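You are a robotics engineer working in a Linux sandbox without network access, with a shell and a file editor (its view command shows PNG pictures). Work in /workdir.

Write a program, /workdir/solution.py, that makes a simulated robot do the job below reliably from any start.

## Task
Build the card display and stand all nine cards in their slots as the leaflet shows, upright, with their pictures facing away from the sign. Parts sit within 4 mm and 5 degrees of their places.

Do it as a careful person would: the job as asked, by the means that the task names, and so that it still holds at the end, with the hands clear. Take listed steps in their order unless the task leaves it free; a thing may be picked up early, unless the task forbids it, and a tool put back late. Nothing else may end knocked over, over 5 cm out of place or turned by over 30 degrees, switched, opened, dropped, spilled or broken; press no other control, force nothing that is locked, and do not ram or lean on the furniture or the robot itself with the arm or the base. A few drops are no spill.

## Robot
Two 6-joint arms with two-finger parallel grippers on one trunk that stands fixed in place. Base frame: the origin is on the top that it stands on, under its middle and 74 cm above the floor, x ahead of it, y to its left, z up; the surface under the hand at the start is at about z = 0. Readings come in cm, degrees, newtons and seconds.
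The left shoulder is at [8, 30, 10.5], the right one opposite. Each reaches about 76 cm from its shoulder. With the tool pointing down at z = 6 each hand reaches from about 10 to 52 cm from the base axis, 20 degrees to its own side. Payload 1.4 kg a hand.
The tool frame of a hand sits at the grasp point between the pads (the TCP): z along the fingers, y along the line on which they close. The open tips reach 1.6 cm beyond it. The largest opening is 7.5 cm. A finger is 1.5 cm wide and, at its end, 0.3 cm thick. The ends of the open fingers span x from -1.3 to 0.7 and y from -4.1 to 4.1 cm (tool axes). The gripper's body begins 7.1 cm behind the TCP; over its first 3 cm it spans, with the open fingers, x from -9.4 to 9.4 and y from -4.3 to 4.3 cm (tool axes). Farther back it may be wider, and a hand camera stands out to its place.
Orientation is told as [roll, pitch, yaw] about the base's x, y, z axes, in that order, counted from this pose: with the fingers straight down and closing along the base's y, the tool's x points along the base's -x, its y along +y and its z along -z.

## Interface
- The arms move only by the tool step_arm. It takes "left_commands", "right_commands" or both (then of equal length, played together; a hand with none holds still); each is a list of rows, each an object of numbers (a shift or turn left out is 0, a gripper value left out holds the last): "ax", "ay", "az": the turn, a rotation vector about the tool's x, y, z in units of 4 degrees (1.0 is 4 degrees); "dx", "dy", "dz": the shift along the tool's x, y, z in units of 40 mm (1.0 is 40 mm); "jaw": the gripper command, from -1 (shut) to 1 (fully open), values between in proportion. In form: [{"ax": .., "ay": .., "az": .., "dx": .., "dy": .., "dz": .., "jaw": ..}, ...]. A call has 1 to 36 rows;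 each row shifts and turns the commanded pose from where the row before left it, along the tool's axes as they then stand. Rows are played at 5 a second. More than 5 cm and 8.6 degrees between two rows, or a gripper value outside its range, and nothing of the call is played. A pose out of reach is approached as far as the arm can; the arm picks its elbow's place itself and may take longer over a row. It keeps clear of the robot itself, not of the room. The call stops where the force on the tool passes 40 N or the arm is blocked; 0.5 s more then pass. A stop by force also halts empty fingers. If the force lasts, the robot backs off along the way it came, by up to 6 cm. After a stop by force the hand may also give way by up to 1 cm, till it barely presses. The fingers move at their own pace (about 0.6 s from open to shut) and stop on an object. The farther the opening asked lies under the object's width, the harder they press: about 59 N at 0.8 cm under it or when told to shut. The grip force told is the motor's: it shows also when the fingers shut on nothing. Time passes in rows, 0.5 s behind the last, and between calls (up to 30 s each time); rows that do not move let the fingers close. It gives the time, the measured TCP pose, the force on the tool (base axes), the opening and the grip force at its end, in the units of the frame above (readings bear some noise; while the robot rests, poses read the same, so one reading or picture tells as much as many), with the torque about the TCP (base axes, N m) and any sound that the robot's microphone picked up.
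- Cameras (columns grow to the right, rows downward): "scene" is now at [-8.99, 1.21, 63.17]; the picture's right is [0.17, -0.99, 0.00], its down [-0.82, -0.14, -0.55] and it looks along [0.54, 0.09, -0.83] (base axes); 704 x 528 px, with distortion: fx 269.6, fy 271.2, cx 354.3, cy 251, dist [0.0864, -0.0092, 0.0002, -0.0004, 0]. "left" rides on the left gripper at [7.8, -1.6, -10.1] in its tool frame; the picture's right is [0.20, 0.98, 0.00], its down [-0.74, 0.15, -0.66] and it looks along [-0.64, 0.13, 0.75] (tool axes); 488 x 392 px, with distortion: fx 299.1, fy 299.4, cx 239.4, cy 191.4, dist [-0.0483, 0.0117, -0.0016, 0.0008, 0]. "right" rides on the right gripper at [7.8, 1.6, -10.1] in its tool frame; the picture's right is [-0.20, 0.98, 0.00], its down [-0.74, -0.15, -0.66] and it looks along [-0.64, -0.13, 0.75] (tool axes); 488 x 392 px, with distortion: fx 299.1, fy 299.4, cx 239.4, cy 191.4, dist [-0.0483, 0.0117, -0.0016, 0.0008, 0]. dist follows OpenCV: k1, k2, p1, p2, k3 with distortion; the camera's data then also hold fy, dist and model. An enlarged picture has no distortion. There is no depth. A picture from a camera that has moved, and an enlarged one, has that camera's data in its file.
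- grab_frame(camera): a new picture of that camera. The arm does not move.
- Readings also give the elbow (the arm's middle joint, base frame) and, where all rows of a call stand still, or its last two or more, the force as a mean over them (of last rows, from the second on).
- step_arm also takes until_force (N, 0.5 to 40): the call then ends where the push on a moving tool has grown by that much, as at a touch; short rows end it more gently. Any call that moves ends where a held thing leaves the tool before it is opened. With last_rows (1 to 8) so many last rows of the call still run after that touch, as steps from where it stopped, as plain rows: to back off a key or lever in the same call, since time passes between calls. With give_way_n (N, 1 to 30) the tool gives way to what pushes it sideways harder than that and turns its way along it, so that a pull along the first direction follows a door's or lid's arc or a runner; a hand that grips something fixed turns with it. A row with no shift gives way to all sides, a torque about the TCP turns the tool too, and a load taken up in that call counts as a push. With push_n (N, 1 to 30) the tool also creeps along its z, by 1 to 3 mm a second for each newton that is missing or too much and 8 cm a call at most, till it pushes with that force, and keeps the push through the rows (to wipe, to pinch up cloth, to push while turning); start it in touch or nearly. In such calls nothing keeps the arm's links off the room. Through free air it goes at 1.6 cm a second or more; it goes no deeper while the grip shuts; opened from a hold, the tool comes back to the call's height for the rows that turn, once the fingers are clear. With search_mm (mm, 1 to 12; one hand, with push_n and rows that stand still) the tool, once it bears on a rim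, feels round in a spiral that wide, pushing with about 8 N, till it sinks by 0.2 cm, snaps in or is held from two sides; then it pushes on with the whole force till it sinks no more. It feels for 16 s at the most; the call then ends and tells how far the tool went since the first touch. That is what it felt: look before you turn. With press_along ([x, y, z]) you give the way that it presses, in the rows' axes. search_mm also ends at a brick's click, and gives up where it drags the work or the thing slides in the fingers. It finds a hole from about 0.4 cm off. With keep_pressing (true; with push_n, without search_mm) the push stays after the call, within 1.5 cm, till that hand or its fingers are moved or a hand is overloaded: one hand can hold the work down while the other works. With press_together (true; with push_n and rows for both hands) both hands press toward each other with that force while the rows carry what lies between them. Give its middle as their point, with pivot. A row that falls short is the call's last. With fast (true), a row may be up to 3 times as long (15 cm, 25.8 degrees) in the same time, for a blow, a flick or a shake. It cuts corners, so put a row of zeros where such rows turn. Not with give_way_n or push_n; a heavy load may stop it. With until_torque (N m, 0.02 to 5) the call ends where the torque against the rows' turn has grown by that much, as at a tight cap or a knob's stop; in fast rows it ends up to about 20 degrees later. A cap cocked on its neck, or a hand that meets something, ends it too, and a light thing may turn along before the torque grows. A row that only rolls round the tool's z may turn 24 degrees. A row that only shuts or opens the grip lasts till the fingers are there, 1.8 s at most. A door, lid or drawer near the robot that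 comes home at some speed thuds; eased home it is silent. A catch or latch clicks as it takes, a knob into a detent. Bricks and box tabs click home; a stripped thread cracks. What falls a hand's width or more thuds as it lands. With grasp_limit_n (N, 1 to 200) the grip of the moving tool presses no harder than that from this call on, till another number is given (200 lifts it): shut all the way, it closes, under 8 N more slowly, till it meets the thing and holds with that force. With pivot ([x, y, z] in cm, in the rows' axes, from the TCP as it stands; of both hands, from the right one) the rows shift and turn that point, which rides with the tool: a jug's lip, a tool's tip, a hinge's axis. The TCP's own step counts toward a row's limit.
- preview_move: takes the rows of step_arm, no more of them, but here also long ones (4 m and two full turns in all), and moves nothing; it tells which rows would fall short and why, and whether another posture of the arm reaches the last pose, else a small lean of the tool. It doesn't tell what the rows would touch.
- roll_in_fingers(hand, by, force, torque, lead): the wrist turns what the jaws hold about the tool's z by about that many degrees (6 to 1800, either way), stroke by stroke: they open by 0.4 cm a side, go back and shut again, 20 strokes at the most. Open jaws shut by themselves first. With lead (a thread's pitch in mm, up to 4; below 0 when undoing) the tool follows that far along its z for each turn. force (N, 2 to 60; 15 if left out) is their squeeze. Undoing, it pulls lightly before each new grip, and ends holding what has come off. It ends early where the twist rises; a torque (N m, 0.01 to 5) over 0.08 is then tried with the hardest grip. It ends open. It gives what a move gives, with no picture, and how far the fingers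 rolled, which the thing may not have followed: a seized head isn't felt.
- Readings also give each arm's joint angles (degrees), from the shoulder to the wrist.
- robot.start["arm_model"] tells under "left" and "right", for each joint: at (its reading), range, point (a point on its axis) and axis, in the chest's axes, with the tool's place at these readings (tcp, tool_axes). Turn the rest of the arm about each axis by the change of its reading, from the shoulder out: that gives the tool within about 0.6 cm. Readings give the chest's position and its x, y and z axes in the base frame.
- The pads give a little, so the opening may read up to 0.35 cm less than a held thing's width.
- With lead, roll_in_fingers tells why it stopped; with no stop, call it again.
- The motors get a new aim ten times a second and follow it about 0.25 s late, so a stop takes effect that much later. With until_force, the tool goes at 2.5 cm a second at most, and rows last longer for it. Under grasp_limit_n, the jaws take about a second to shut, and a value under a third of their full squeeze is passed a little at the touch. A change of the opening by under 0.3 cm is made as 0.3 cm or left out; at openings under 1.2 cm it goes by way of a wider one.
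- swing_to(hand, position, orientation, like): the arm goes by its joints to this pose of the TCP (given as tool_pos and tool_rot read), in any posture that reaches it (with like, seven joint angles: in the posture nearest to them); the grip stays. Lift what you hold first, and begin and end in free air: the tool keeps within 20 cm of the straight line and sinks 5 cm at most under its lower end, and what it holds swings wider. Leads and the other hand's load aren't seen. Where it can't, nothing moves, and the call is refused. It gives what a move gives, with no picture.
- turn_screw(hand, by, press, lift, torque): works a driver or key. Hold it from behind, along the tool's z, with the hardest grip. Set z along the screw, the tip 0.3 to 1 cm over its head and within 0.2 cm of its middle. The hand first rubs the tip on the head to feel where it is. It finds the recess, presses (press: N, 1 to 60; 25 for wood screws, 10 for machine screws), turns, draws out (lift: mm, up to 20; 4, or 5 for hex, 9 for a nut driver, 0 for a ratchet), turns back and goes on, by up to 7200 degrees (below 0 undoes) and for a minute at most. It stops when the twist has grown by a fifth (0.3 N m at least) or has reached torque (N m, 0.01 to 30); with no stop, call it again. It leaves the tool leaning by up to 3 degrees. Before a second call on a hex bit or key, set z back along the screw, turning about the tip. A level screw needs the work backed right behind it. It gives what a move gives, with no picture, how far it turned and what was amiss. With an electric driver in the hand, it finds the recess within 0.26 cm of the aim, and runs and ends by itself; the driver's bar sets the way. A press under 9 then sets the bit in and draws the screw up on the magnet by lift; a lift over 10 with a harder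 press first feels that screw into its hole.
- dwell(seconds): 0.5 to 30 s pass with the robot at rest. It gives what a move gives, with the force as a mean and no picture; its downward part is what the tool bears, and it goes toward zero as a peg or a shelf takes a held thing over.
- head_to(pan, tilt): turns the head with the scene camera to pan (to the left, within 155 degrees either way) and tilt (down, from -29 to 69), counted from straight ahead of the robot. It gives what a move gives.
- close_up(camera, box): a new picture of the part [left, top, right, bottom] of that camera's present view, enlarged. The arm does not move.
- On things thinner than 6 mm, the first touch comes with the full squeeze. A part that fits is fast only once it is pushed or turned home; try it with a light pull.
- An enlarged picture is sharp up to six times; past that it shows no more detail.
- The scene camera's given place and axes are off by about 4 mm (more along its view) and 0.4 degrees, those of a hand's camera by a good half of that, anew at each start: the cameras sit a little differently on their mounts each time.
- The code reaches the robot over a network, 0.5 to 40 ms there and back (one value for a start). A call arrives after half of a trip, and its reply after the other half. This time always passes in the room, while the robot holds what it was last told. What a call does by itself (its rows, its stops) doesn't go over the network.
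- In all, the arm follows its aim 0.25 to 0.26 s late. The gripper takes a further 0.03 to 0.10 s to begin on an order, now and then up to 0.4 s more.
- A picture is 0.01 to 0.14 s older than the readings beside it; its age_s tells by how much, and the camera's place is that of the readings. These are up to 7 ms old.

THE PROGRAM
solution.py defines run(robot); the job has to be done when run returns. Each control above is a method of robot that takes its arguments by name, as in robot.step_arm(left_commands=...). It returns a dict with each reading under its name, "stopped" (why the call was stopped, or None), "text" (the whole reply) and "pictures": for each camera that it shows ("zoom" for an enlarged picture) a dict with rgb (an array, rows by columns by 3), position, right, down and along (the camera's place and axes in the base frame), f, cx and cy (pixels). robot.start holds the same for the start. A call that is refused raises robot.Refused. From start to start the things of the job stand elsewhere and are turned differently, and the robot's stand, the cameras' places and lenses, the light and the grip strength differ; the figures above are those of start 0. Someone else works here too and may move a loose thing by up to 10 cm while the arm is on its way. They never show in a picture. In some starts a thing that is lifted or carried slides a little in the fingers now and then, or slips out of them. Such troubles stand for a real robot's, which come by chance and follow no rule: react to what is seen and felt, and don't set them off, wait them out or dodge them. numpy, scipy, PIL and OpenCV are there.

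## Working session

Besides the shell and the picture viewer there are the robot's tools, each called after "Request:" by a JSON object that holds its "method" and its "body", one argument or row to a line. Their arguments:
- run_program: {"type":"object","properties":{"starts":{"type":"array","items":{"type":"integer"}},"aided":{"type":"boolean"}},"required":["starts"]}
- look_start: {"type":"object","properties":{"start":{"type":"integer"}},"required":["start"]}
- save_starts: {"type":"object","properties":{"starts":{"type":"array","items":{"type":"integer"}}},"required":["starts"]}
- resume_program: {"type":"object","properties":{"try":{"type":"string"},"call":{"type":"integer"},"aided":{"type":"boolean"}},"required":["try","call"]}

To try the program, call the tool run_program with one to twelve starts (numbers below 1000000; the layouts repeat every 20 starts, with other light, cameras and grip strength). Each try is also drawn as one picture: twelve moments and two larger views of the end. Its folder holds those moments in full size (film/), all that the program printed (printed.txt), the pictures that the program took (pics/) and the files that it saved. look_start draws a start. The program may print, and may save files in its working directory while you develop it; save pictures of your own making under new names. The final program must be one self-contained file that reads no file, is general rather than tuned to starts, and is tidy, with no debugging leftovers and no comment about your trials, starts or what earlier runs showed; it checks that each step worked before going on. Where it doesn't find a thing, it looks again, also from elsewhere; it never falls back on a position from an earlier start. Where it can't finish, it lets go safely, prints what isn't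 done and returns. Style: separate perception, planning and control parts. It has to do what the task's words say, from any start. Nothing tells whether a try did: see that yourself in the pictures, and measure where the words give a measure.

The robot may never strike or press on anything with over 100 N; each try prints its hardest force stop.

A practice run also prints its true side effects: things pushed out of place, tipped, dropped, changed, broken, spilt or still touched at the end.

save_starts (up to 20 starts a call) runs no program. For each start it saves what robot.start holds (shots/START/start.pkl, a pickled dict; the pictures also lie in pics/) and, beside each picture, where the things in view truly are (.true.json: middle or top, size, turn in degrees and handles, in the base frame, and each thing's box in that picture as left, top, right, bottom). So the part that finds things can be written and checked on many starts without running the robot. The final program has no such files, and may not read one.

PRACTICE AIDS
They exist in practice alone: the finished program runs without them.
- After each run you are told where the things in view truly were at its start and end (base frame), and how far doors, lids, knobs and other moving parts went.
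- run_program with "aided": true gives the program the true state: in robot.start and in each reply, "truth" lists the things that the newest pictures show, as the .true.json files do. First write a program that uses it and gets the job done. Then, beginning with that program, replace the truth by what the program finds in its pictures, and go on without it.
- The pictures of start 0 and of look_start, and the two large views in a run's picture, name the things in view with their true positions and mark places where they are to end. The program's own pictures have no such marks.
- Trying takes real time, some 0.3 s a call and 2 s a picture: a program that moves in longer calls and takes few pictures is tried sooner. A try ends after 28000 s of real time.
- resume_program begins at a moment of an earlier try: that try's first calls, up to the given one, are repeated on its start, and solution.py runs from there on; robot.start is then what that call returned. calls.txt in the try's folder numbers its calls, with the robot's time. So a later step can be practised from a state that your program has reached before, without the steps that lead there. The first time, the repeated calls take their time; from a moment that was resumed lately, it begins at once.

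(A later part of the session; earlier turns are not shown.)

```bash
cd /workdir; cat src/20_kit.py
```

```text
# ======================================================================================
# The kit
# ======================================================================================
# Every part's frame is at the middle of its underside, x across the display, y towards its
# back, z up. Pictures and lettering face -y.

COLOURS = {"wood": (215, 175, 120), "cream": (205, 198, 180), "sign": (165, 45, 45), "mat": (70, 110, 70),
           "tray": (200, 195, 185), "paper": (205, 198, 185), "ink": (125, 60, 55),
           "red": (150, 30, 35), "blue": (50, 75, 140), "yellow": (190, 155, 45),
           "green": (35, 100, 55), "pink": (205, 130, 140), "purple": (80, 45, 110), "orange": (200, 100, 30),
           "teal": (30, 110, 110), "black": (30, 28, 28)}
PAINTS = list(COLOURS)


def frame_points(half):
    """Points along the edges of a box."""
    grid = np.array(list(itertools.product(*(np.linspace(-h, h, 2 + int(h / 0.9)) for h in half))))
    return grid[np.isclose(np.abs(grid), half).sum(1) >= 2]


class Shape:
    """Boxes that hide and obstruct, edges to fit to pictures, coloured spots to search for, and grips."""

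    def __init__(self, paint, symmetry=1, weight=0.0, middle=(0, 0, 0)):
        self.paint, self.weight, self.middle = paint, weight, np.array(middle, float)
        self.grips, self.widths, self.rescues, self.long_axis = np.zeros((0, 4, 4)), np.zeros(0), np.zeros(0, bool), X
        self.least_merit = 22 if weight else 45      # how well it has to fit a picture to count as found
        self.turns = pose(turn=np.outer(np.arange(symmetry) * 2 * np.pi / symmetry, Z))
        self.boxes, self.halves, self.edges, self.tubes, self.spots = [], [], [], [], []

    def block(self, low, high, frame=np.eye(4)):
        self.boxes.append(frame @ pose(np.add(low, high) / 2))
        self.halves.append(np.subtract(high, low) / 2)

    def holds(self, points, closing, thickness, rescue=False):
        """Tool poses that pinch the part at these points, leaning every way. Rescue grips serve only after a fall."""
        leans = np.arange(0, 360, 6)[:, None] * DEG
        first = Z if abs(closing[2]) < 0.5 else Y
        z = np.sin(leans) * np.cross(closing, first) - np.cos(leans) * first
        flips = (1, -1) if len(self.turns) <= 2 else (1,)
        grips = np.concatenate([from_axes(np.cross(flip * closing, z), flip * closing, z, point)
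                                for point in np.array(points, float) for flip in flips])
        self.grips = np.concatenate([self.grips, grips])
        self.widths = np.r_[self.widths, np.full(len(grips), thickness)]
        self.rescues = np.r_[self.rescues, np.full(len(grips), rescue)]

    def lies(self, turns, flips):
        """The ways in which the part may lie on a level top, and the half turns that leave its outline as it is."""
        corners = np.concatenate([transform(box, frame_points(half)) for box, half in zip(self.boxes, self.halves)])
        rests = pose(turn=np.array(turns) * DEG) @ pose(-self.middle)
        self.rests = shifted(rests, -np.outer(transform(rests, corners)[..., 2].min(1), Z))
        self.twins = pose(self.middle, np.pi * np.array([0 * X, *flips])) @ pose(-self.middle)

    def edge(self, a, b, face, other_face, paint=None, hole=False, weight=1.0):
        self.edges.append(np.r_[a, b, face, other_face, PAINTS.index(paint or self.paint), hole, weight])

    def prism(self, outline, depth, paint=None):
        """The edges of an outline, anticlockwise about depth, that is drawn out along depth."""
        outline, depth = np.array(outline, float), np.array(depth, float)
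        along = unit(np.roll(outline, -1, 0) - outline)
        axis = unit(depth)
        faces = np.cross(along, axis)
        for k, (a, b) in enumerate(zip(outline, np.roll(outline, -1, 0))):
            for offset, cap in ((0, -axis), (depth, axis)):
                self.edge(a + offset, b + offset, cap, faces[k], paint)
            if np.cross(along[k - 1], along[k]) @ axis > 0.05:
                self.edge(a, a + depth, faces[k - 1], faces[k], paint)

    def cuboid(self, low, high, paint=None):
        (x0, y0, z0), (x1, y1, z1) = low, high
        self.block(low, high)
        self.prism([(x0, y0, z0), (x1, y0, z0), (x1, y1, z0), (x0, y1, z0)], (0, 0, z1 - z0), paint)

    def dish(self, low, high, rim):
        (x0, y0), (x1, y1) = low, high
        self.block((x0, y0, 0), (x1, y1, TRAY_FLOOR))
        for a, b in (((x0, y0), (x0 + 0.4, y1)), ((x1 - 0.4, y0), (x1, y1)),
                     ((x0, y0), (x1, y0 + 0.4)), ((x0, y1 - 0.4), (x1, y1))):
            self.block((*a, 0), (*b, rim))

    def hole(self, x, y, z, length, width, face=Z):
        corners = np.array([(-1, -1), (1, -1), (1, 1), (-1, 1)]) * (length / 2, width / 2) + (x, y)
        for a, b in zip(corners, np.roll(corners, -1, 0)):
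            self.edge((*a, z), (*b, z), face, np.cross(Z, unit(np.r_[b - a, 0])), hole=True)

    def drawing(self, outline, face, paint):
        """An outline on a face, with this paint on its left as it is seen."""
        for a, b in zip(outline, np.roll(outline, -1, 0)):
            self.edge(0.96 * a + 0.04 * b, 0.04 * a + 0.96 * b, face, np.cross(unit(b - a), face), paint, hole=2)

    def cylinder(self, x, y, bottom, top, radius, rim=True):
        self.block((x - radius * 0.85, y - radius * 0.85, bottom), (x + radius * 0.85, y + radius * 0.85, top))
        self.tubes.append((x, y, bottom, top, radius, radius))
        if rim:
            self.ring(x, y, top, radius, Z)

    def ring(self, x, y, z, radius, face, hole=False, corners=12):
        angles = np.linspace(0, 2 * np.pi, corners + 1)
        spokes = np.c_[np.cos(angles), np.sin(angles), 0 * angles] * radius / np.cos(np.pi / corners)
        for a, b in zip(spokes, spokes[1:]):
            self.edge(a + (x, y, z), b + (x, y, z), face, unit(a + b) * (-1 if hole else 1), hole=hole, weight=0.7)

    def patch(self, a, b, count, paint=None, weight=1.0):
        """Spots that have this paint or, with a weight below zero, any other."""
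        self.spots += [np.r_[p, PAINTS.index(paint or self.paint), weight] for p in line(a, b, count)]

    def surround(self, x, y, z, weight):
        corners = [(-x, -y, z), (x, -y, z), (x, y, z), (-x, y, z), (-x, -y, z)]
        for a, b in zip(corners, corners[1:]):
            self.patch(a, b, 6, weight=-weight)

    def done(self):
        self.boxes, self.halves = np.array(self.boxes), np.array(self.halves)
        self.skin = np.concatenate([transform(box, frame_points(half)) for box, half in zip(self.boxes, self.halves)])
        self.skin = self.skin[np.unique(np.floor(self.skin / 1.3), axis=0, return_index=True)[1]]
        self.edges = np.array(self.edges).reshape(-1, 15)
        self.spots = np.array(self.spots).reshape(-1, 5)
        return self


BASE_TOP, SLOT_FLOOR, SLOT_X, SLOT_Y = 2.0, 0.6, 12.0, -1.72
SOCKET_X, SOCKET_Y, SOCKET_TOP, SOCKET_FLOOR = 8.5, 7.6, 5.0, 2.2
STEP_RUN, STEP_TOPS, TAB_HEIGHT, TAB_TIP = 4.5, (3.4, 6.4, 9.4), 1.4, 0.6
SHELF_HEIGHT, CARD_PITCH, CARD_DEPTH = 1.6, 7.3, 1.2
POST_LENGTH, POST_TIP, SIGN_DEPTH = 20.0, 1.0, 2.5
CARD_WIDTH, CARD_THICKNESS, CARD_HEIGHT = 6.4, 0.24, 8.5
TRAY_FLOOR = 0.5


def base_shape():
    shape = Shape("wood")
    shape.cuboid((-14, -10, 0), (14, 10, BASE_TOP))
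    for side in (-1, 1):
        shape.hole(side * SLOT_X, SLOT_Y, BASE_TOP, 0.96, 13.56)
        shape.cylinder(side * SOCKET_X, SOCKET_Y, BASE_TOP, SOCKET_TOP, 1.2)
        shape.ring(side * SOCKET_X, SOCKET_Y, SOCKET_TOP, 0.78, Z, hole=True)
    for y in (-9, -3, 3, 9):
        shape.patch((-13, y, BASE_TOP), (13, y, BASE_TOP), 8)
    shape.surround(16.5, 12.5, BASE_TOP, 0.8)
    return shape.done()


def side_shape():
    shape = Shape("wood", 1, 0.55, (0, 1.4, 3.9))
    outline = [(6.55, 0), (6.75, 0.2), (6.75, STEP_TOPS[2])]
    for step in (2, 1, 0):
        y, z = (step - 1) * STEP_RUN, STEP_TOPS[step]
        shape.block((-0.45, y - STEP_RUN / 2, 0), (0.45, y + STEP_RUN / 2, z))
        shape.block((-0.45, y - 0.7, z), (0.45, y + 0.7, z + TAB_HEIGHT))
        shape.block((-0.25, y - 0.45, z + TAB_HEIGHT), (0.25, y + 0.45, z + TAB_HEIGHT + TAB_TIP))
        outline += [(y + 0.7, z), (y + 0.7, z + TAB_HEIGHT), (y - 0.7, z + TAB_HEIGHT), (y - 0.7, z),
                    (y - STEP_RUN / 2, z), (y - STEP_RUN / 2, STEP_TOPS[step - 1] if step else 0.2)]
        shape.patch((0, y - 1.5, z), (0, y + 1.5, z), 3)
    shape.prism([(-0.45, y, z) for y, z in outline + [(-6.55, 0)]], (0.9, 0, 0))
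    lengths = np.array([edge[3:6] - edge[:3] for edge in shape.edges])
    under_tip = np.array([np.isclose(edge[2], np.add(STEP_TOPS, TAB_HEIGHT)).any() for edge in shape.edges])
    for edge, faint in zip(shape.edges, under_tip & (lengths[:, 2] == 0)):
        edge[14] = 0.0 if faint else 1.0
    shape.holds([(0, y, z) for y, z in ((-5.5, 2.6), (-3.5, 2.6), (-1, 5.3), (1, 5.3), (3.5, 5), (5.5, 5), (3.5, 8.3),
                                        (5.5, 8.3), (0, 1.2), (5.5, 1.2))], X, 0.9)
    shape.holds([(x, 4.5, z) for x in (-1.3, 1.3) for z in (8.7, 9.1)], Y, 4.5, rescue=True)
    shape.holds([(x, y, 1.7) for x in (-1.3, 1.3) for y in (-6.3, -6.0)], Z, 3.4, rescue=True)
    shape.lies([90 * Y, -90 * Y], [])
    return shape.done()


def shelf_shape():
    shape = Shape("cream", 2, 0.9, (0, 0, 0.8))
    shape.cuboid((-13.5, -1.8, 0), (13.5, 1.8, SHELF_HEIGHT))
    for x in (-SLOT_X, SLOT_X):
        shape.hole(x, 0, SHELF_HEIGHT, 1.05, 1.55)
        shape.hole(x, 0, 0, 1.05, 1.55, -Z)
    for x in (-CARD_PITCH, 0, CARD_PITCH):
        shape.hole(x, 0, SHELF_HEIGHT, 6.6, 0.55)
    for y in (-1.2, 1.2):
        shape.patch((-13, y, SHELF_HEIGHT), (13, y, SHELF_HEIGHT), 12)
    shape.holds(list(itertools.product((-12.5, -10, -7, -3.5, 0), [0], (0.8, 1.5, 1.95, 2.25))), Y, 3.6)
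    shape.holds(list(itertools.product((-12.5, -10, -7, -3.5, 0), [0], (0.1, -0.35, -0.65))), Y, 3.6, rescue=True)
    shape.holds(list(itertools.product((-12.5, -10, -7, -3.5, 0), (-1.2, 1.2), [0.8])), Z, SHELF_HEIGHT, rescue=True)
    shape.lies([0 * X, 90 * X, 180 * X], [X])
    return shape.done()


def post_shape():
    shape = Shape("wood", 24, 0.14, (0, 0, 10))
    shape.cylinder(0, 0, 0, POST_LENGTH - POST_TIP, 0.6, rim=False)
    shape.block((-0.4, -0.4, POST_LENGTH - POST_TIP), (0.4, 0.4, POST_LENGTH))
    shape.tubes.append((0, 0, POST_LENGTH - POST_TIP, POST_LENGTH, 0.6, 0.3))
    shape.ring(0, 0, POST_LENGTH, 0.3, Z)
    shape.ring(0, 0, 0.03, 0.56, -Z)
    shape.patch((0, 0, 4), (0, 0, 19), 8)
    shape.holds([(0, 0, z) for z in (3, 6, 9, 12, 15, 17.5)], Y, 1.2)
    shape.holds([(x, 0, z) for x in (-1.2, -0.9, 0.9, 1.2) for z in (3, 7, 13, 17)], Y, 1.2, rescue=True)
    shape.lies([90 * X], [X])
    shape.long_axis = Z
    return shape.done()


def sign_shape():
    shape = Shape("sign", 1, 1.2, (0, 0, 2.25))
    shape.cuboid((-10.5, -1.1, 0), (10.5, 1.1, 4.5))
    for x in (-SOCKET_X, SOCKET_X):
        shape.ring(x, 0, 0, 0.72, -Z, hole=True, corners=6)
    for y in (-0.6, 0.6):
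        shape.patch((-10, y, 4.5), (10, y, 4.5), 12)
    shape.holds(list(itertools.product((-9, -6, -3, 0, 3, 6, 9), [0], (2.2, 3.7))), Y, 2.2)
    shape.holds(list(itertools.product((-9, -6, -3, 0, 3, 6, 9), [0], [0.8])), Y, 2.2, rescue=True)
    shape.holds(list(itertools.product((-9, -6, -3, 0, 3, 6, 9), (-1.2, 1.2), [2.25])), Z, 4.5, rescue=True)
    shape.lies([0 * X, 90 * X], [X])
    return shape.done()


def card_shape(paint):
    shape = Shape(paint, 1, 0.09, (0, 0, CARD_HEIGHT / 2))
    x, y = CARD_WIDTH / 2, CARD_THICKNESS / 2
    shape.cuboid((-x, -y, 0), (x, y, CARD_HEIGHT))
    shape.drawing(np.array([(-2.32, -y, 2.6), (-2.32, -y, 7.6), (2.32, -y, 7.6), (2.32, -y, 2.6)]), -Y, paint)
    shape.patch((-2.8, 0, 8.1), (2.8, 0, 8.1), 5)
    for side in (-2.8, 2.8):
        shape.patch((side, 0, 5), (side, 0, 7), 2)
    shape.holds(list(itertools.product((-2.4, -1.2, 0, 1.2, 2.4), [0], (7.3, 8.3)))
                + list(itertools.product((-2.4, 2.4), [0], (1, 3.5, 5.7))), Y, CARD_THICKNESS)
    shape.lies([90 * X], [X, Y, Z])
    return shape.done()


# The white tray's holders, and the order in which the cards come packed. Pictures decide which card is which.
CARD_HOLDERS = [(0, y) for y in (-5.4, 0, 5.4, 10.8)] + [(-8.82, y) for y in (-8.1, -2.7, 2.7, 8.1, 13.5)]
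CARD_PAINTS = ["pink", "red", "teal", "yellow", "green", "purple", "blue", "orange", "black"]
SIDE_HOLDERS = [(6.6, -3.5), (10.6, -3.5)]
POST_HOLDERS = [(6.14, 14.3), (10.36, 9.71)]
CARD_HOLDER_FLOOR, HOLDER_TOP, POST_HOLDER_TOP = 0.7, 1.85, 3.25

# How the parts come packed on the green tray.
SHELF_PLACES, SIGN_PLACE = (-6.6, 0, 6.6), -12.6

# The leaflet: the rows from the front, each from the left as seen from the front.
LEAFLET = [["red", "blue", "yellow"], ["green", "pink", "purple"], ["orange", "teal", "black"]]


def white_tray_shape():
    shape = Shape("tray")
    shape.dish((-13.4, -12.8), (13.6, 18.1), 1.5)
    for x, y in CARD_HOLDERS:
        shape.cuboid((x - 3.7, y - 0.78, TRAY_FLOOR), (x + 3.7, y + 0.78, HOLDER_TOP), "wood")
    for x, y in SIDE_HOLDERS:
        shape.block((x - 1.1, y - 5.0, TRAY_FLOOR), (x + 1.1, y + 5.0, HOLDER_TOP))
    for x, y in POST_HOLDERS:
        shape.block((x - 1.1, y - 1.1, TRAY_FLOOR), (x + 1.1, y + 1.1, POST_HOLDER_TOP))
    return shape.done()


def green_tray_shape():
    shape = Shape("mat")
    shape.dish((-15.4, -16.1), (15.4, 10.6), 1.2)
    for y in (-15, -9.9, -3.3, 3.3, 9.4):
        shape.patch((-14, y, TRAY_FLOOR), (14, y, TRAY_FLOOR), 8)
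    return shape.done()


def leaflet_shape():
    """The leaflet is only in the way; it is known by the red signs and wooden bases drawn on it."""
    shape = Shape("paper")
    shape.least_merit = 12
    lean = pose(turn=-30 * DEG * X)
    shape.block((-21, 0, 0), (21, 0.1, 29.7), lean)
    shape.block((-21, 1, 0), (21, 20, 0.2))
    shape.block((-6, 10, 0), (6, 17, 14))
    shape.prism(transform(lean, np.array([(-21, 0, 0), (-21, 0, 29.7), (21, 0, 29.7), (21, 0, 0)])), 0.1 * lean[:3, 1])
    for paint, x, z, half in (("ink", -14.4, 9.1, 2.2), ("ink", 5.7, 10.15, 2.2), ("ink", 15.2, 8.7, 3.0),
                              ("wood", -15.3, 18.4, 3.0), ("wood", 5, 3.7, 2.5), ("wood", 15.2, 3.5, 3.5)):
        for rise, weight in ((0, 1.0), (3.0 if z > 5 else -2.6, -0.8)):
            ends = transform(lean, np.array([(x - half, 0, z + rise), (x + half, 0, z + rise)]))
            shape.patch(*ends, 4, paint, weight)
    for paint, outline in (("ink", [(-17.1, 8.75), (-11.8, 8.35), (-11.7, 9.55), (-17.0, 9.95)]),
                           ("ink", [(2.85, 9.75), (8.5, 9.3), (8.6, 10.65), (2.9, 11.1)]),
                           ("wood", [(10.65, 3.2), (19.7, 3.2), (19.7, 9.45), (10.65, 9.45)])):
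        shape.drawing(transform(lean, np.array([(x, 0, z) for x, z in outline])), -lean[:3, 1], paint)
    return shape.done()


# How far a part may be off, in degrees about and cm along its axes, and still find its way in.
LEEWAY = {"side": (2.0, 2.0, 1.6, 0.2, 0.2, 0.35), "shelf": (3.0, 1.4, 1.2, 0.25, 0.25, 0.35),
          "post": (1.8, 1.8, 90, 0.2, 0.2, 0.35), "sign": (2.5, 1.6, 1.6, 0.25, 0.25, 0.35),
          "card": (3.0, 3.0, 2.5, 0.1, 0.14, 0.35)}


class Place:
    """Where a part belongs on the base, how deep it goes in, and at which points it meets which other places' parts."""

    def __init__(self, name, kind, position, depth, ends, supports=(None, None)):
        self.name, self.kind, self.local, self.depth = name, kind, pose(position), depth
        self.tolerances = np.multiply(LEEWAY[kind.split()[-1]], [DEG, DEG, DEG, 1, 1, 1])
        self.ends, self.supports = np.array([np.negative(ends), ends], float), supports
        self.part = None
        self.grab = {"shelf": 0.9, "sign": 0.9}.get(kind, 0.4)      # a part that has sunk this far has found its way


def leaflet_steps():
    """The places of the leaflet's steps, in its order."""
    sides = [Place(f"{name} side", "side", (sign * SLOT_X, SLOT_Y, SLOT_FLOOR), BASE_TOP - SLOT_FLOOR, 6.5 * Y)
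             for name, sign in (("left", -1), ("right", 1))]
    shelves = [Place(f"{name} shelf", "shelf", (0, SLOT_Y + (row - 1) * STEP_RUN, SLOT_FLOOR + STEP_TOPS[row]),
                     TAB_HEIGHT + TAB_TIP, SLOT_X * X, sides) for row, name in enumerate(("front", "middle", "back"))]
    posts = [Place(f"{name} post", "post", (sign * SOCKET_X, SOCKET_Y, SOCKET_FLOOR), SOCKET_TOP - SOCKET_FLOOR, 0 * X)
             for name, sign in (("left", -1), ("right", 1))]
    header = [Place("sign", "sign", (0, SOCKET_Y, SOCKET_FLOOR + POST_LENGTH - SIGN_DEPTH),
                    SIGN_DEPTH, SOCKET_X * X, posts)]
    slots = [(x, 0, SHELF_HEIGHT - CARD_DEPTH) for x in (-CARD_PITCH, 0, CARD_PITCH)]
    rows = [[Place(f"{paint} card", f"{paint} card", shelf.local[:3, 3] + slot,
                   CARD_DEPTH, CARD_WIDTH / 2 * X, (shelf, shelf)) for slot, paint in zip(slots, paints)]
            for shelf, paints in zip(shelves, LEAFLET)]
    return [sides] + [[shelf] for shelf in shelves] + [posts, header] + rows
```

```bash
cd /workdir; cat src/80_job.py
```

```text
MOST_SHIFT, MOST_TURN = 0.4, 5 * DEG      # how well a part has to sit
SIGHT_BIAS = np.array([0, -0.06, -0.1])   # seen from above and in front, a seated part looks this much off its place
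AWKWARD = -3.2                            # the merit of a way below which a shelf is first raked closer


class Job:
    """The leaflet's steps."""

    def __init__(self, bench):
        self.bench, self.world, self.driver, self.hands = bench, bench.world, bench.driver, Hands(bench)
        self.planner = TransferPlanner(bench.world, bench.random)
        self.steps = leaflet_steps()
        self.places = [place for step in self.steps for place in step]

    def get_to_know(self):
        """Find the things and learn the arms' errors. If something is moved meanwhile, nothing learnt is trusted."""
        bench = self.bench
        base, white, green, _ = bench.fixtures
        bench.survey()
        for arm, things in ((bench.right, (base, green, base, white, base, green, base, base)),
                            (bench.left, (base, base, white, base, green, white, base, base))):
            for count, thing in enumerate(things):
                bench.calibrate(arm, thing, (TALLEST, 22, 14, 8)[min(count, 3)])
                if bench.disturbed:
                    raise Trouble("things do not stay where they are")
            if arm is bench.right:
                bench.measure_leaflet()
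            bench.park(arm)
        bench.name_cards()

    def set_base(self):
        """Slide the base to where the right arm reaches all of its places."""
        bench = self.bench
        for _ in range(10):
            way, gain = base_way(self.world, bench.base, bench.right, bench.random)
            say('base at',flat_row(way[0])/[1,1,DEG],'to',flat_row(way[-1])/[1,1,DEG],gain)  # dbg
            if gain < 1.2:
                return
            self.hands.slide_base(*wall_stroke(self.world, bench.base, way))
            for thing in bench.fixtures[:3]:
                if self.world.doubt_of(np.eye(len(self.world.covariance))[thing.unknowns][3:]) > 0.2:
                    bench.confirm(thing)

    def spare_parts(self, place):
        """The parts that may go in a place: the one that has been handled, or else the nearest."""
        used = [other.part for other in self.places]
        parts = [thing for thing in self.world.frames if thing.name == place.kind and thing not in used]
        parts.sort(key=lambda part: np.linalg.norm(part.pose()[:3, 3] - self.bench.right.chain.foot))
        held = [part for part in parts if part.parent in self.world.tools()]
        return held or [part for part in parts if part.homes][:1] or parts[:1 if place.kind == "shelf" else 2]

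    def plan(self, place):
        """The merit of the best way to fill a place, the legs of that way, and the part to use."""
        goal = aim_for(place, self.bench.base)
        options = [(*self.planner.plan(part, goal, place.depth), part) for part in self.spare_parts(place)]
        for m,l,p in options: say('plan',place.name,'%.2f'%m,[(l.arm.hand,l.grip[:3,3],l.grip[:3,2]) for l in l or []])  # dbg
        return max(options, key=lambda option: option[0])

    def make_room(self, shelf):
        """Rake a shelf closer to the right arm, or else push the leaflet aside. Tells whether either was done."""
        bench, arm = self.bench, self.bench.right
        way, lies = rake_stroke(self.world, arm, shelf, bench.random)
        if way is not None:
            self.hands.rake(arm, shelf, way, lies)
        elif not bench.leaflet.homes:
            way, pushed = leaflet_stroke(self.world, arm, bench.leaflet, bench.random)
            if way is not None:
                self.hands.push_leaflet(arm, way, pushed)
        return way is not None

    def fill(self, place):
        for part in self.world.roots():
            if part.shape.weight and not part.parent and self.bench.matches.get(part, 1) < SEEN:
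                say('doubtful',part.name,self.bench.matches.get(part))  # dbg
                self.bench.confirm(part)
        merit, legs, part = self.plan(place)
        for _ in range(4):
            if place.kind != "shelf" or merit > AWKWARD or part.parent or not self.make_room(part):
                break
            merit, legs, part = self.plan(place)
        if not legs:
            if part.parent not in self.world.tools():
                self.bench.confirm(part)
            raise Trouble(f"there is no way to bring the {place.name}")
        leg = legs[0]
        try:
            if not leg.arm.held():
                self.hands.take(part, leg)
            for giver, leg in zip(legs, legs[1:]):
                self.hands.hand_over(giver.arm, leg)
            self.hands.put_in(leg.arm, place)
        except Trouble as trouble:
            self.planner.failures.append((part, leg, 0.4 if isinstance(trouble, Astray) else 1.0))
            raise

    def offset(self, place):
        """How a part's middle stands to where it belongs. No part can sit too low."""
        middle = pose(place.part.shape.middle)
        off = shifted(inverse(self.bench.base.pose() @ place.local @ middle) @ place.part.pose() @ middle, -SIGHT_BIAS)
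        off[2, 3] = max(off[2, 3], 0.0)
        return off

    def fault(self, place):
        """How far a part is from its place, as a share of what the task allows."""
        off = self.offset(place)
        say('  sits',place.name,'%.2f'%self.bench.matches.get(place.part,0),off[:3,3],turn_of(off)/DEG)  # dbg
        return max(np.linalg.norm(off[:3, 3]) / MOST_SHIFT, np.arccos(min(off[2, 2], 1)) / MOST_TURN)

    def only_leans(self, place):
        """Whether a card is well down in its slot, and would be right if it stood upright."""
        off = self.offset(place)
        return (place.part in self.bench.cards and np.hypot(off[0, 3], off[2, 3]) < 0.7 * MOST_SHIFT
                and abs(off[0, 2]) < 0.6 * MOST_TURN and abs(off[1, 3]) < 0.9)

    def mend(self, place):
        """Push a card upright, or seat a part anew. If that does not work, the place is open again."""
        part, seat, leg = place.part, aim_for(place, self.bench.base), None
        try:
            if self.only_leans(place):
                leg = self.planner.best_leg(part, push_stroke(part, seat), place.depth, pushing)
                say('straighten',place.name,leg and (leg.arm.hand,leg.grip[:3,3],leg.grip[:3,2]))  # dbg
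                if leg:
                    self.hands.straighten(part, leg, place)
                    return
            if self.fault(place) > 3:
                place.part = None
                return
            off = inverse(seat) @ part.pose()
            for share in (0.55, 0.2):
                where = seat @ pose(off[:3, 3], turn_of(off) * (share, 1, 1))
                leg = self.planner.best_leg(part, [where], place.depth)
                say('reseat',place.name,leg and (leg.arm.hand,leg.grip[:3,3],leg.grip[:3,2]))  # dbg
                if leg:
                    self.hands.reseat(part, leg, place, where)
                    return
        except Trouble as trouble:
            self.planner.failures.append((part, leg, 1.0))
            self.recover(trouble)

    def complete(self, step, may_lean=False):
        """Fill a step's places until a fresh look shows that its parts sit well. Tells whether any had to be mended."""
        for attempt in range(6):
            for place in sorted(step, key=lambda place: -place.local[0, 3]):
                if not place.part:
                    self.persist(self.fill, place)
            self.persist(self.bench.examine, [place.part for place in step])
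            faulty = [place for place in step
                      if self.fault(place) > 0.74 + 0.04 * attempt and not (may_lean and self.only_leans(place))]
            if not faulty or attempt == 5:
                return attempt > 0
            for place in faulty:
                self.mend(place)

    def recover(self, trouble):
        say('TROUBLE',type(trouble).__name__,trouble)  # dbg
        arms = self.world.arms.values()
        astray = isinstance(trouble, Astray) and trouble.thing.parent not in self.world.tools()
        for arm in arms:
            self.driver.anchor(arm)
        for arm in arms:
            self.hands.check_grip(arm)
        if astray:
            self.bench.confirm(trouble.thing)

    def persist(self, action, *arguments):
        """Do a step, and deal with what goes wrong, until it has worked."""
        for _ in range(7):
            try:
                return action(*arguments)
            except Trouble as trouble:
                self.recover(trouble)
        return action(*arguments)

    def prepare(self):
        """Find the things, and bring the base within reach."""
        self.persist(self.get_to_know)
        self.persist(self.set_base)
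        for part in self.bench.shelves + [self.bench.sign]:
            self.world.detach(part)

    def build(self):
        """Take the leaflet's steps in their order."""
        for step in self.steps:
            if all(place.part for place in step): continue  # dbg
            self.complete(step, may_lean=True)

    def review(self):
        """Work on the display may shake what stands in it, so go over the cards and the sign until all sit well."""
        *_, header, front, middle, back = self.steps
        for _ in range(4):
            if not any([self.complete(step) for step in (front, middle, back, header)]):
                return

    def finish(self):
        """Lay down whatever is still held, and take the hands clear."""
        for arm in self.world.arms.values():
            try:
                if arm.held():
                    self.hands.put_down(arm)
                self.bench.park(arm)
            except Trouble as trouble:
                print(f"The {arm.hand} arm stays where it is: {trouble}.")

    def undone(self):
        return [place.name for place in self.places if not place.part or self.fault(place) > 1]


def run(robot):
    job = Job(Bench(robot))
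    try:
        job.prepare()
        job.build()
        job.review()
    except (Trouble, ValueError, np.linalg.LinAlgError) as trouble:
        print(f"Giving up: {trouble}.")
    job.finish()
    undone = job.undone()
    print(f"Not done: {', '.join(undone)}." if undone else "The display is built and all nine cards stand in it.")
```

```bash
cd /workdir; cat src/70_task.py; cat dev/t106.py; cat dev/t108.py
```

```text
# ======================================================================================
# The task
# ======================================================================================

RAISED = np.array([0.0, -15.0, 80.0, 40.0, 90.0, 0.0])       # well above everything on the table
PARKED = RAISED - (25, 0, 0, 0, 0, 0)
TALLEST = 27.0
NUDGED = spread(0, 2.0, 0.9, 0)
SEATED = spread(1.0, 0.4, 0.06, 0.25)                                    # doubts about a part in its place
SLIPPED = np.array([1.2 * DEG, 7 * DEG, 1.2 * DEG, 0.8, 0.08, 0.8])      # doubts about a held part that does not fit
UNSEEN = np.array([3 * DEG, 1.2 * DEG, 0.6 * DEG, 0.1, 0.06, 0.3])       # how a card may have moved in its slot
SWAY = np.array([1.3 * DEG, 0, 0, 0, 0, 0])                              # how the posts may lean in their sockets
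EXAMINED = np.array([0.5 * DEG, 1 * DEG, 1.5 * DEG, 0.12, 0.1, 0.15])    # how exactly a placed part is measured
SEEN = 0.5                # this share of its edges shows that a thing is there
AS_PACKED = 8 * np.eye(len(CARD_PAINTS))      # about as much evidence as one picture gives
SCAN_POINTS = sorted(itertools.product((45, 65, 25), (-12, -42, 18)), key=lambda p: abs(p[0] - 45) + abs(p[1] + 12))


class Bench:
    """The things on the table, and the looking that keeps them known."""

    def __init__(self, robot):
        self.world = world = World(robot.start)
        self.driver = Driver(robot, world)
        self.left, self.right = world.arms["left"], world.arms["right"]
        self.random = np.random.default_rng(0)
        self.base, self.white_tray, self.green_tray, self.leaflet = self.fixtures = [
            world.add(name, None, np.eye(4), np.zeros(6), shape)
            for name, shape in (("base", base_shape()), ("white tray", white_tray_shape()),
                                ("green tray", green_tray_shape()), ("leaflet", leaflet_shape()))]
        for root in self.fixtures:
            root.known = False
        held, lying = spread(0.5, 0.4, 0.04, 0.02), spread(0.05, 0.5, 0.15, 0.02)
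        self.sides = [world.add("side", self.white_tray, pose((*place, TRAY_FLOOR)), held, side_shape())
                      for place in SIDE_HOLDERS]
        self.posts = [world.add("post", self.white_tray, pose((*place, TRAY_FLOOR)), held, post_shape())
                      for place in POST_HOLDERS]
        self.cards = [world.add(paint + " card", self.white_tray, pose((*place, CARD_HOLDER_FLOOR)), held,
                                card_shape(paint)) for place, paint in zip(CARD_HOLDERS, CARD_PAINTS)]
        for parts, depth in ((self.sides, HOLDER_TOP - TRAY_FLOOR), (self.posts, POST_HOLDER_TOP - TRAY_FLOOR),
                             (self.cards, HOLDER_TOP - CARD_HOLDER_FLOOR)):
            for part in parts:
                part.depth = depth
        self.shelves = [world.add("shelf", self.green_tray, pose((0, y, TRAY_FLOOR)), lying, shelf_shape())
                        for y in SHELF_PLACES]
        self.sign = world.add("sign", self.green_tray, pose((0, SIGN_PLACE, TRAY_FLOOR)), lying, sign_shape())
        self.matches = {}       # for each thing, the share of its edges that was found when it was last in view
        self.disturbed = False  # whether a thing in plain view has been missing
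        self.colours = AS_PACKED.copy()     # the evidence for each card having each paint
        self.blank = world.snapshot()

    def other(self, arm):
        return self.left if arm is self.right else self.right

    def go(self, arm, posture, opening=None):
        """Take the arm to a posture, round everything; the other arm makes way if it has to."""
        self.make_way(arm, posture[None], opening)
        if not self.travel(arm, posture, opening, 150):
            if not self.other(arm).held():
                self.park(self.other(arm))
            if not self.travel(arm, posture, opening, 700):
                raise Trouble(f"the {arm.hand} arm finds no way")

    def travel(self, arm, posture, opening, tries):
        """Go by a wide way or else, slowly, by a narrow one. Tells whether there was one."""
        for gap, most_tries, speed in ((WIDE_GAP, 60, 1.0), (NARROW_GAP, tries, 0.6)):
            router = Router(Room(self.world, arm), max(arm.opening, opening or 0), gap, self.random)
            way = router.route(arm.joints, posture, most_tries)
            if way is not None:
                if gap<2 or len(way)>4: say('    way',gap,len(way))  # dbg
                self.driver.follow(arm, way[1:], speed * (0.7 if arm.held() else 1.0), opening)
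                return True
        return False

    def make_way(self, arm, postures, opening=None):
        alone, together = (Room(self.world, arm, other_arm=both).gaps(postures, opening or arm.opening, arm.load())
                           for both in (False, True))
        if np.any(together < np.minimum(alone, 1.5) - 0.01) and not self.other(arm).held():
            self.park(self.other(arm))

    def park(self, arm):
        if np.abs(arm.joints - PARKED).max() > 3:
            if not self.travel(arm, PARKED, None, 700):
                raise Trouble(f"the {arm.hand} arm finds no way out")
            self.driver.anchor(arm)

    def look(self, arm, box=None):
        """Take a picture, and fit all that is known to it."""
        view = View(self.world, arm, self.driver.picture(arm, box))
        world, shaky = self.world, [thing for thing in self.world.things() if self.world.shaky(thing)]
        fits = {root: track(world, view, root, [thing for thing in world.family(root) if thing not in shaky],
                            SLIPPED if root.parent else NUDGED)
                for root in world.roots() if root is not self.leaflet}
        for root, fit in fits.items():
            self.matches.update(fit.matches)
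            self.disturbed |= fit.total > 100 and fit.overall < 0.3
        for thing in shaky:
            fit = fits[thing.parent].good and best_fit(world, view, thing, [thing.local], np.zeros(6), 0.65)
            if fit:
                fits[thing] = fit
                self.matches.update(fit.matches)
        return view, fits

    def look_from(self, side, arm, target, distances=(32, 55), ceiling=TALLEST):
        """Take a picture of a point from high up, as nearly from this side as can be."""
        options = viewpoints(Room(self.world, arm), target, distances, self.random, 40, ceiling)
        if not len(options):
            return None
        back = unit((arm.true_tool(options) @ arm.camera.local)[:, :3, 3] - target)
        self.go(arm, options[np.argmax(back @ side - 0.002 * np.linalg.norm((options - arm.joints) * LEVERS, axis=1)
                                       + self.random.uniform(0, 0.15, len(options)))])
        return self.look(arm)[0]

    def survey(self):
        """Raise the arms, forget all, and find the base, the trays and the leaflet from high above."""
        for arm in self.world.arms.values():
            self.go(arm, RAISED)
            self.driver.anchor(arm)
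        self.world.restore(self.blank)
        self.disturbed, self.colours = False, AS_PACKED.copy()
        for root in self.fixtures:
            root.known = False
        for arm in (self.right, self.left, self.right):
            for point in SCAN_POINTS:
                view = self.look_from(Z, arm, np.r_[point, 2.0])
                for root in self.fixtures:
                    if view and not root.known and (root is self.base or self.base.known):
                        locate(self.world, view, root)
                if all(root.known for root in self.fixtures):
                    for root in self.fixtures[:3]:
                        self.double_check(root)
                    return self.measure_leaflet()
            self.park(arm)
        raise Trouble("not found: " + ", ".join(root.name for root in self.fixtures if not root.known))

    def double_check(self, thing):
        """Locate a thing once more, with all of it in view; in a glimpse, one of its parts may be taken for another."""
        for arm in (self.right, self.left, self.right):
            view = self.look_from(Z, arm, thing.pose()[:3, 3])
            before, first = self.world.snapshot(), thing.pose()
            fit = view and locate(self.world, view, thing)
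            shift, turn = size_of(inverse(first) @ thing.pose())
            say('check',thing.name,fit and np.array([fit.total,fit.overall,fit.weakest,fit.merit]),'%.1f %.1f'%(shift,turn/DEG))  # dbg
            self.world.restore(before)
            if shift > 3.0 or turn > 10 * DEG:
                raise Trouble(f"the {thing.name} is not where it seemed to be")
            if fit:
                return

    def measure_leaflet(self):
        """Locate the leaflet with its whole face in view; from the side, one of its panels may be taken for another."""
        for arm in (self.right, self.left, self.right):
            face = self.leaflet.pose() @ self.leaflet.shape.boxes[0]
            view = self.look_from(-face[:3, 1], arm, face[:3, 3])
            before = self.world.snapshot()
            was = flat_row(self.leaflet.local)/[1,1,DEG]  # dbg
            fit = view and locate(self.world, view, self.leaflet)
            say('leaflet',was,flat_row(self.leaflet.local)/[1,1,DEG],fit and (fit.total,fit.overall,fit.merit))  # dbg
            if fit and fit.merit > 30:
                return
            self.world.restore(before)

    def look_for(self, arm, point, matter, distances, things=None, ceiling=0.0):
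        """Go where a picture tells most about what matters, and take it."""
        options = viewpoints(Room(self.world, arm), point, distances, self.random, 14, ceiling)
        gains = [gain_of_view(self.world, arm, option, things or self.world.things(), matter)
                 - 0.002 * np.linalg.norm((option - arm.joints) * LEVERS) for option in options]
        if gains:
            self.go(arm, options[np.argmax(gains)])
            return self.look(arm)[0]
        return None

    def calibrate(self, arm, thing, ceiling):
        """Take the picture of a thing that tells most about the errors of the arm's readings."""
        every = np.eye(len(self.world.covariance))
        matter = np.vstack([every[arm.zeros.unknowns] / 0.05,
                            every[arm.mount.unknowns] / spread(0.03, 0.03, 0.03, 0.03)[:, None],
                            every[arm.camera.unknowns] / spread(0.03, 0.03, 0.02, 0.02)[:, None]])
        self.matches.pop(self.white_tray, None)
        view = self.look_for(arm, thing.pose()[:3, 3], matter, (18, 50), ceiling=ceiling)
        if self.matches.get(self.white_tray, 0) > SEEN:
            self.colours += [paint_evidence(self.world, view, card, CARD_PAINTS) for card in self.cards]

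    def name_cards(self):
        """Share out the paints among the cards as the pictures of the tray have shown them."""
        for card, number in zip(self.cards, linear_sum_assignment(-self.colours)[1]):
            if card.shape.paint != CARD_PAINTS[number]: say('!! renamed',card.name,CARD_PAINTS[number])  # dbg
            card.name, card.shape = f"{CARD_PAINTS[number]} card", card_shape(CARD_PAINTS[number])

    def measure(self, matter, things, details, observers, most=4, fresh=False):
        """Take pictures until the errors that matter (a function that gives their rows) are each known to within one.

        The details are sets of points that are worth enlarging. Only the observers may move for a better view;
        for a fresh look they must.
        """
        used = set()
        for _ in range(most):
            rows = matter()
            say('    doubt %.2f'%self.world.doubt_of(rows))  # dbg
            if self.world.doubt_of(rows) < 1 and not fresh:
                return True
            stands = [(arm, arm.joints, 0.0) for arm in self.world.arms.values() if not fresh]
            for arm in observers:
                stands += [(arm, posture, 0.25 + 0.002 * np.linalg.norm((posture - arm.joints) * LEVERS)) for posture in
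                           viewpoints(Room(self.world, arm), np.vstack(details).mean(0), (16, 42), self.random, 8)]
            options = [(gain_of_view(self.world, arm, posture, things, rows, points) - cost, arm, posture, number)
                       for arm, posture, cost in stands for number, points in enumerate(details)
                       if (arm, number) not in used or cost]
            gain, arm, posture, number = max(options, key=lambda option: option[0], default=(0, None, None, 0))
            if arm is None or (gain < 0.08 and not fresh):
                break
            fresh = False
            if np.abs(posture - arm.joints).max() > 0.1:
                self.go(arm, posture)
                used = {each for each in used if each[0] is not arm}
            used.add((arm, number))
            self.look(arm, Sight(arm, details[number]).box)
        return self.world.doubt_of(matter()) < 1

    def free_arms(self, point):
        """The arms that hold nothing, the nearer first."""
        return sorted((arm for arm in self.world.arms.values() if not arm.held()),
                      key=lambda arm: np.linalg.norm(arm.chain.foot - point))

    def look_at(self, thing, distances):
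        """Take a picture that tells well where a thing is."""
        middle = transform(thing.pose(), thing.shape.skin).mean(0)
        rows = np.eye(len(self.world.covariance))[thing.unknowns] / spread(0.2, 0.2, 0.03, 0.03)[:, None]
        self.matches.pop(thing, None)
        for arm in self.free_arms(middle):
            view = self.look_for(arm, middle, rows, distances, [thing], 8.0)
            if view:
                return view
        return None

    def sees(self, thing, guesses, deviations):
        """Whether new pictures show a thing where it is thought to be, or at a guess."""
        for _ in range(2):
            view = self.look_at(thing, (22, 50))
            if view and (len(guesses) or self.matches.get(thing, 0) < SEEN):
                fit = best_fit(self.world, view, thing, [thing.local, *guesses], deviations)
                self.matches[thing] = fit.matches.get(thing, 0) if fit else 0
            if self.matches.get(thing, 0) > SEEN:
                return True
        return False

    def confirm(self, thing, guesses=(), deviations=NUDGED):
        if not self.sees(thing, guesses, deviations):
            self.find(thing)

    def study(self, part):
        """Measure a part that has been found anew, and tell by its details which way round it is."""
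        merits = np.zeros(len(part.shape.twins))
        for _ in range(3):
            view = self.look_at(part, (18, 38))
            merits += twin_merits(self.world, view, part) if view else 0
            say('  study',part.name,merits)  # dbg
        if merits.argmax():
            self.world.relabel(part, part.shape.twins[merits.argmax()])
            self.look_at(part, (18, 38))

    def find(self, thing):
        """Search for a thing that is not where it was, and for what it stood on."""
        last, root = thing.pose()[:3, 3], thing.lineage()[-1]
        self.matches.pop(thing, None)
        closely = [(last[:2], (26, 38), 14.0)] if thing.shape.weight and root is thing else []
        for point, *how in ([(last[:2],)] + closely) * 3 + [(point,) for point in SCAN_POINTS]:
            for arm in self.free_arms(np.r_[point, 0]):
                view = self.look_from(Z, arm, np.r_[point, 2.0], *how)
                if view and root in self.fixtures and self.matches.get(root, 0) < SEEN:
                    fit = locate(self.world, view, root)
                    self.matches.update(fit.matches if fit else {})
                if self.matches.get(thing, 0) > SEEN:
                    return
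                if view and thing not in self.fixtures and locate_part(self.world, view, thing, point):
                    self.study(thing)
                    say('found',thing.name,thing.pose()[:3,3],thing.pose()[2,:3],thing.depth,'was',last,self.matches.get(thing))  # dbg
                    if self.matches.get(thing, 0) > SEEN:
                        return
        raise Trouble(f"the {thing.name} is not to be found")

    def find_fallen(self, part):
        """Find a part that has slipped out of the fingers; it may have dropped straight into what was under it."""
        last = part.pose()
        for holder, local, depth in part.homes:
            if holder and np.linalg.norm((holder.pose() @ local - last)[:2, 3]) < 3.0:
                self.world.attach(part, holder, local, SEATED)
                part.known, part.depth = True, depth
                if self.sees(part, (), 2 * UNSEEN):
                    say('found in holder',part.name,self.matches[part])  # dbg
                    return
        self.world.attach(part, None, last, np.zeros(6))
        part.known = False
        self.find(part)

    def examine(self, parts):
        """Measure afresh how these parts stand on the base."""
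        middles = [part.pose() @ pose(part.shape.middle) for part in parts]
        for part in parts:
            self.world.loosen(part, UNSEEN * (1 if part in self.cards else 0.4))
            self.matches.pop(part, None)
        if self.sign in parts:
            for part in self.posts + [self.sign]:
                self.world.loosen(part, SWAY, pose((SOCKET_FLOOR - part.local[2, 3]) * Z))

        def errors():
            return np.vstack([self.world.errors(part, self.base, middle, EXAMINED)
                              for part, middle in zip(parts, middles)])

        points = np.vstack([transform(part.pose(), part.shape.skin) for part in parts])
        for _ in range(2):
            self.measure(errors, self.world.family(self.base), [points], self.free_arms(points.mean(0)), fresh=True)
            if all(self.matches.get(part, 0) > SEEN for part in parts):
                return
        for part in parts:
            if self.matches.get(part, 0) < SEEN:
                self.confirm(part, [part.local], 2 * UNSEEN)
import glob,re,numpy as np,collections
R=collections.defaultdict(list)
for f in sorted(glob.glob('/workdir/runs/0[456]*_start*/log.txt')):
    run=f.split('/')[-2]; s=int(run.split('start')[1])
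    if int(run[:3])<48: continue
    got=[]
    for l in open(f):
        if l.startswith('leaflet stroke') or l.startswith('checkpoint get_to'): break
        if l.startswith('leaflet [') and 'None' not in l:
            v=[float(x) for x in re.findall(r'-?\d+\.\d*',l.replace('float64',''))]; got.append(v[3:9])
    if got: R[s%20].append((run,got[-1]))
for k in sorted(R):
    best=max(R[k],key=lambda r:r[1][4])[1]; a=np.radians(best[2]); out=[]
    for run,v in R[k]:
        d=np.array(v[:2])-best[:2]; out.append('%.2f:(%.1f,%.1f,%.1f)'%(v[4],d@[np.cos(a),np.sin(a)],d@[-np.sin(a),np.cos(a)],v[2]-best[2]))
    print(k,best[:3],' '.join(out))
from tools import *
import re
def leaflet_looks(first=50):
    out=[]
    for f in sorted(glob.glob('/workdir/runs/0[56]*_start*/log.txt')):
        run=f.split('/')[-2]; n=None; got=None
        if int(run[:3])<first or not os.path.exists('/workdir/runs/%s/looks'%run): continue
        for l in open(f):
            m=re.match(r'  \[(\d+)\] look',l)
            if m: n=int(m.group(1))
            if l.startswith('leaflet stroke') or l.startswith('checkpoint get_to'): break
            if l.startswith('leaflet [') and 'None' not in l:
                got=(run,n,[float(x) for x in re.findall(r'-?\d+\.\d*',l.replace('float64',''))][3:9])
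        if got: out.append(got)
    return out
if __name__=='__main__':
    acc=0;cnt=0;s=32
    for run,n,v0 in leaflet_looks():
        if v0[4]<0.88: continue
        b,arm,v=load_look(run,n,True); f=locate(b.world,v,b.leaflet)
        if not f or f.overall<0.88: continue
        frame=b.leaflet.pose()@pose(turn=60*DEG*X)
        xs=np.arange(-23*s,23*s)/s;ys=np.arange(32*s,-2*s,-1)/s
        P=np.stack(np.broadcast_arrays(xs[None],ys[:,None],0),-1).reshape(-1,3); C=transform(inverse(v.camera.pose())@frame,P)
        px=v.project(C).reshape(len(ys),len(xs),2); im=v.colours(px); ok=v.shows(px)*(30/np.linalg.norm(C,axis=1).reshape(len(ys),len(xs)))**4
        im=im*200/np.percentile(im[ok>0].mean(-1),80); acc=acc+im*ok[...,None]; cnt=cnt+ok; print(run,end=' ')
    im=np.clip(acc/np.maximum(cnt,1e-6)[...,None],0,255)[:,:,::-1].astype(np.uint8).copy(); np.save('/tmp/leaf.npy',im)
    for x in range(-22,23,2):
        u=(x+23)*s; cv2.putText(im,str(x),(u-6,10),0,.35,(255,255,0),1)
        for y in range(0,31,2): w=(32-y)*s; cv2.circle(im,(u,w),1,(255,0,0),-1); cv2.putText(im,str(y),(0,w+4),0,.35,(255,255,0),1)
    cv2.imwrite('/workdir/view/a.png',im)
```

```bash
cd /workdir; cat dev/tools.py; cat dev/ed.py; cat dev/build.py; cat dev/t105.py
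```

```text
import sys,json,glob,pickle,os,time
_src=''.join(open(f).read() for f in sorted(glob.glob('/workdir/src/[0-9]*.py'))+['/workdir/dev/x_common.py'])
open('/tmp/sol_dev.py','w').write(_src); sys.path.insert(0,'/tmp')
from sol_dev import *
import sol_dev
def load(f):
    c=json.load(open(f.replace('.png','.json')))
    c={k:(np.array(v) if isinstance(v,list) else v) for k,v in c.items()}
    c['rgb']=cv2.imread(f)[:,:,::-1].copy(); return c
def grid(ims,out='/workdir/view/a.png',cols=2):
    h=max(i.shape[0] for i in ims);w=max(i.shape[1] for i in ims);cols=min(cols,len(ims));rows=(len(ims)+cols-1)//cols
    S=np.zeros((rows*h,cols*w,3),np.uint8)
    for k,i in enumerate(ims):
        r,c=divmod(k,cols);S[r*h:r*h+i.shape[0],c*w:c*w+i.shape[1]]=i
    cv2.imwrite(out,S)
def rundir(r): return sorted(glob.glob(f'/workdir/runs/{r}')+glob.glob(f'/workdir/runs/{r}_*'))[-1]
class Dummy:
    Refused=Exception
    def __init__(s,start): s.start=start
def bench_of(run): return Bench(Dummy(pickle.load(open(rundir(run)+'/start.pkl','rb'))))
def load_look(run,n,after=True,b=None):
    b=b or bench_of(run)
    hand,s0,s1,p=pickle.load(open(rundir(run)+'/looks/%03d.pkl'%n,'rb'))
    s0['cov']=s0['cov'].astype(float); s1['cov']=s0['cov']; set_state(b,s1 if after else s0)
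    p['rgb']=cv2.imdecode(p['rgb'],1); a=b.world.arms[hand]
    return b,a,View(b.world,a,p)
def looks_of(run): return sorted(int(os.path.basename(f)[:-4]) for f in glob.glob(rundir(run)+'/looks/*.pkl'))
def raw(v,s=1): return cv2.resize(np.clip(v.rgb[:,:,::-1],0,255).astype(np.uint8),None,fx=s,fy=s,interpolation=cv2.INTER_CUBIC)
def rectify(v,frame,xr,yr,s=30,step=1):
    xs=np.arange(xr[0]*s,xr[1]*s)/s;ys=np.arange(yr[1]*s,yr[0]*s,-1)/s
    P=np.stack(np.broadcast_arrays(xs[None],ys[:,None],0),-1).reshape(-1,3)
    px=v.project(transform(inverse(v.camera.pose())@frame,P)).reshape(len(ys),len(xs),2)
    im=np.clip(v.colours(px)[:,:,::-1],0,255).astype(np.uint8).copy();im[~v.inside(px,0)]=0
    for x in np.arange(np.ceil(xr[0]/step)*step,xr[1],step):
        u=int(round((x-xr[0])*s));cv2.putText(im,'%g'%x,(u-5,10),0,.33,(255,255,0),1)
        for y in np.arange(np.ceil(yr[0]/step)*step,yr[1],step):
            w=int(round((yr[1]-y)*s));cv2.circle(im,(u,w),1,(255,0,0),-1);cv2.putText(im,'%g'%y,(0,w+4),0,.33,(255,255,0),1)
    return im
def load_cp(run,name):
    b=bench_of(run); b.job=Job(b); set_state(b,pickle.load(open(rundir(run)+'/cp_%s.pkl'%name,'rb'))[1]); return b
def binding(w,arm,q,opening,ignore=()):
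    c,r=arm.balls(q[None],opening); c=c[0]; out=[]
    for t in w.things():
        if t in ignore or t.parent is arm.tool: continue
        d=box_distances(c,*w.boxes([t]))-r; out.append((round(d.min(),2),t.name,int(d.argmin())))
    R=Room(w,arm); d=np.linalg.norm(c[6:,None]-R.rounds[:,:3],axis=-1)-r[6:,None]-R.rounds[:,3]; out.append((round(d.min(),2),'round',np.unravel_index(d.argmin(),d.shape)))
    return sorted(out,key=lambda o:o[0])[:4]
def plays(run):
    out=[]; f=open(rundir(run)+'/plays.pkl','rb')
    while True:
        try: out.append(pickle.load(f))
        except EOFError: return out
import glob
def sub(name,a,b,n=1):
    f=glob.glob('/workdir/src/%s*'%name)[0] if name[0].isdigit() else name
    s=open(f).read(); assert a in s,(f,a); open(f,'w').write(s.replace(a,b) if n==0 else s.replace(a,b,n))
def between(name,a,b,new):
    """replace from the start of a up to (not including) b; b=None -> end of file"""
    f=glob.glob('/workdir/src/%s*'%name)[0] if name[0].isdigit() else name
    s=open(f).read(); i=s.index(a); j=len(s) if b is None else s.index(b,i+1); open(f,'w').write(s[:i]+new+s[j:])
import glob,sys,re
final=sys.argv[1:2]==['final']
files=sorted(glob.glob('/workdir/src/[0-9]*.py'))+([] if final else ['/workdir/dev/'+f for f in sys.argv[1:]])
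text=''.join(open(f).read() for f in files)
if final: text=''.join(l for l in text.splitlines(True) if not l.rstrip().endswith('# dbg'))
open('/workdir/solution.py','w').write(text)
compile(text,'solution.py','exec')
from tools import *
import re
ims=[]
for run in sys.argv[1:]:
    L=open(rundir(run)+'/log.txt').read().split('\n'); n=None
    for l in L:
        m=re.match(r'  \[(\d+)\] look',l)
        if m: n=int(m.group(1))
        if l.startswith('leaflet ['):
            b,arm,v=load_look(run,n,True); w=b.world
            f=locate(w,v,b.leaflet); print(run,n,flat_row(b.leaflet.local)/[1,1,DEG],f and np.array([f.total,f.overall,f.weakest,f.merit]),np.sqrt(np.diag(w.covariance))[b.leaflet.unknowns],b.leaflet.local[2,:])
            ims.append(overlay(w,v,[b.leaflet],1.5))
grid(ims[:4],cols=2)
```

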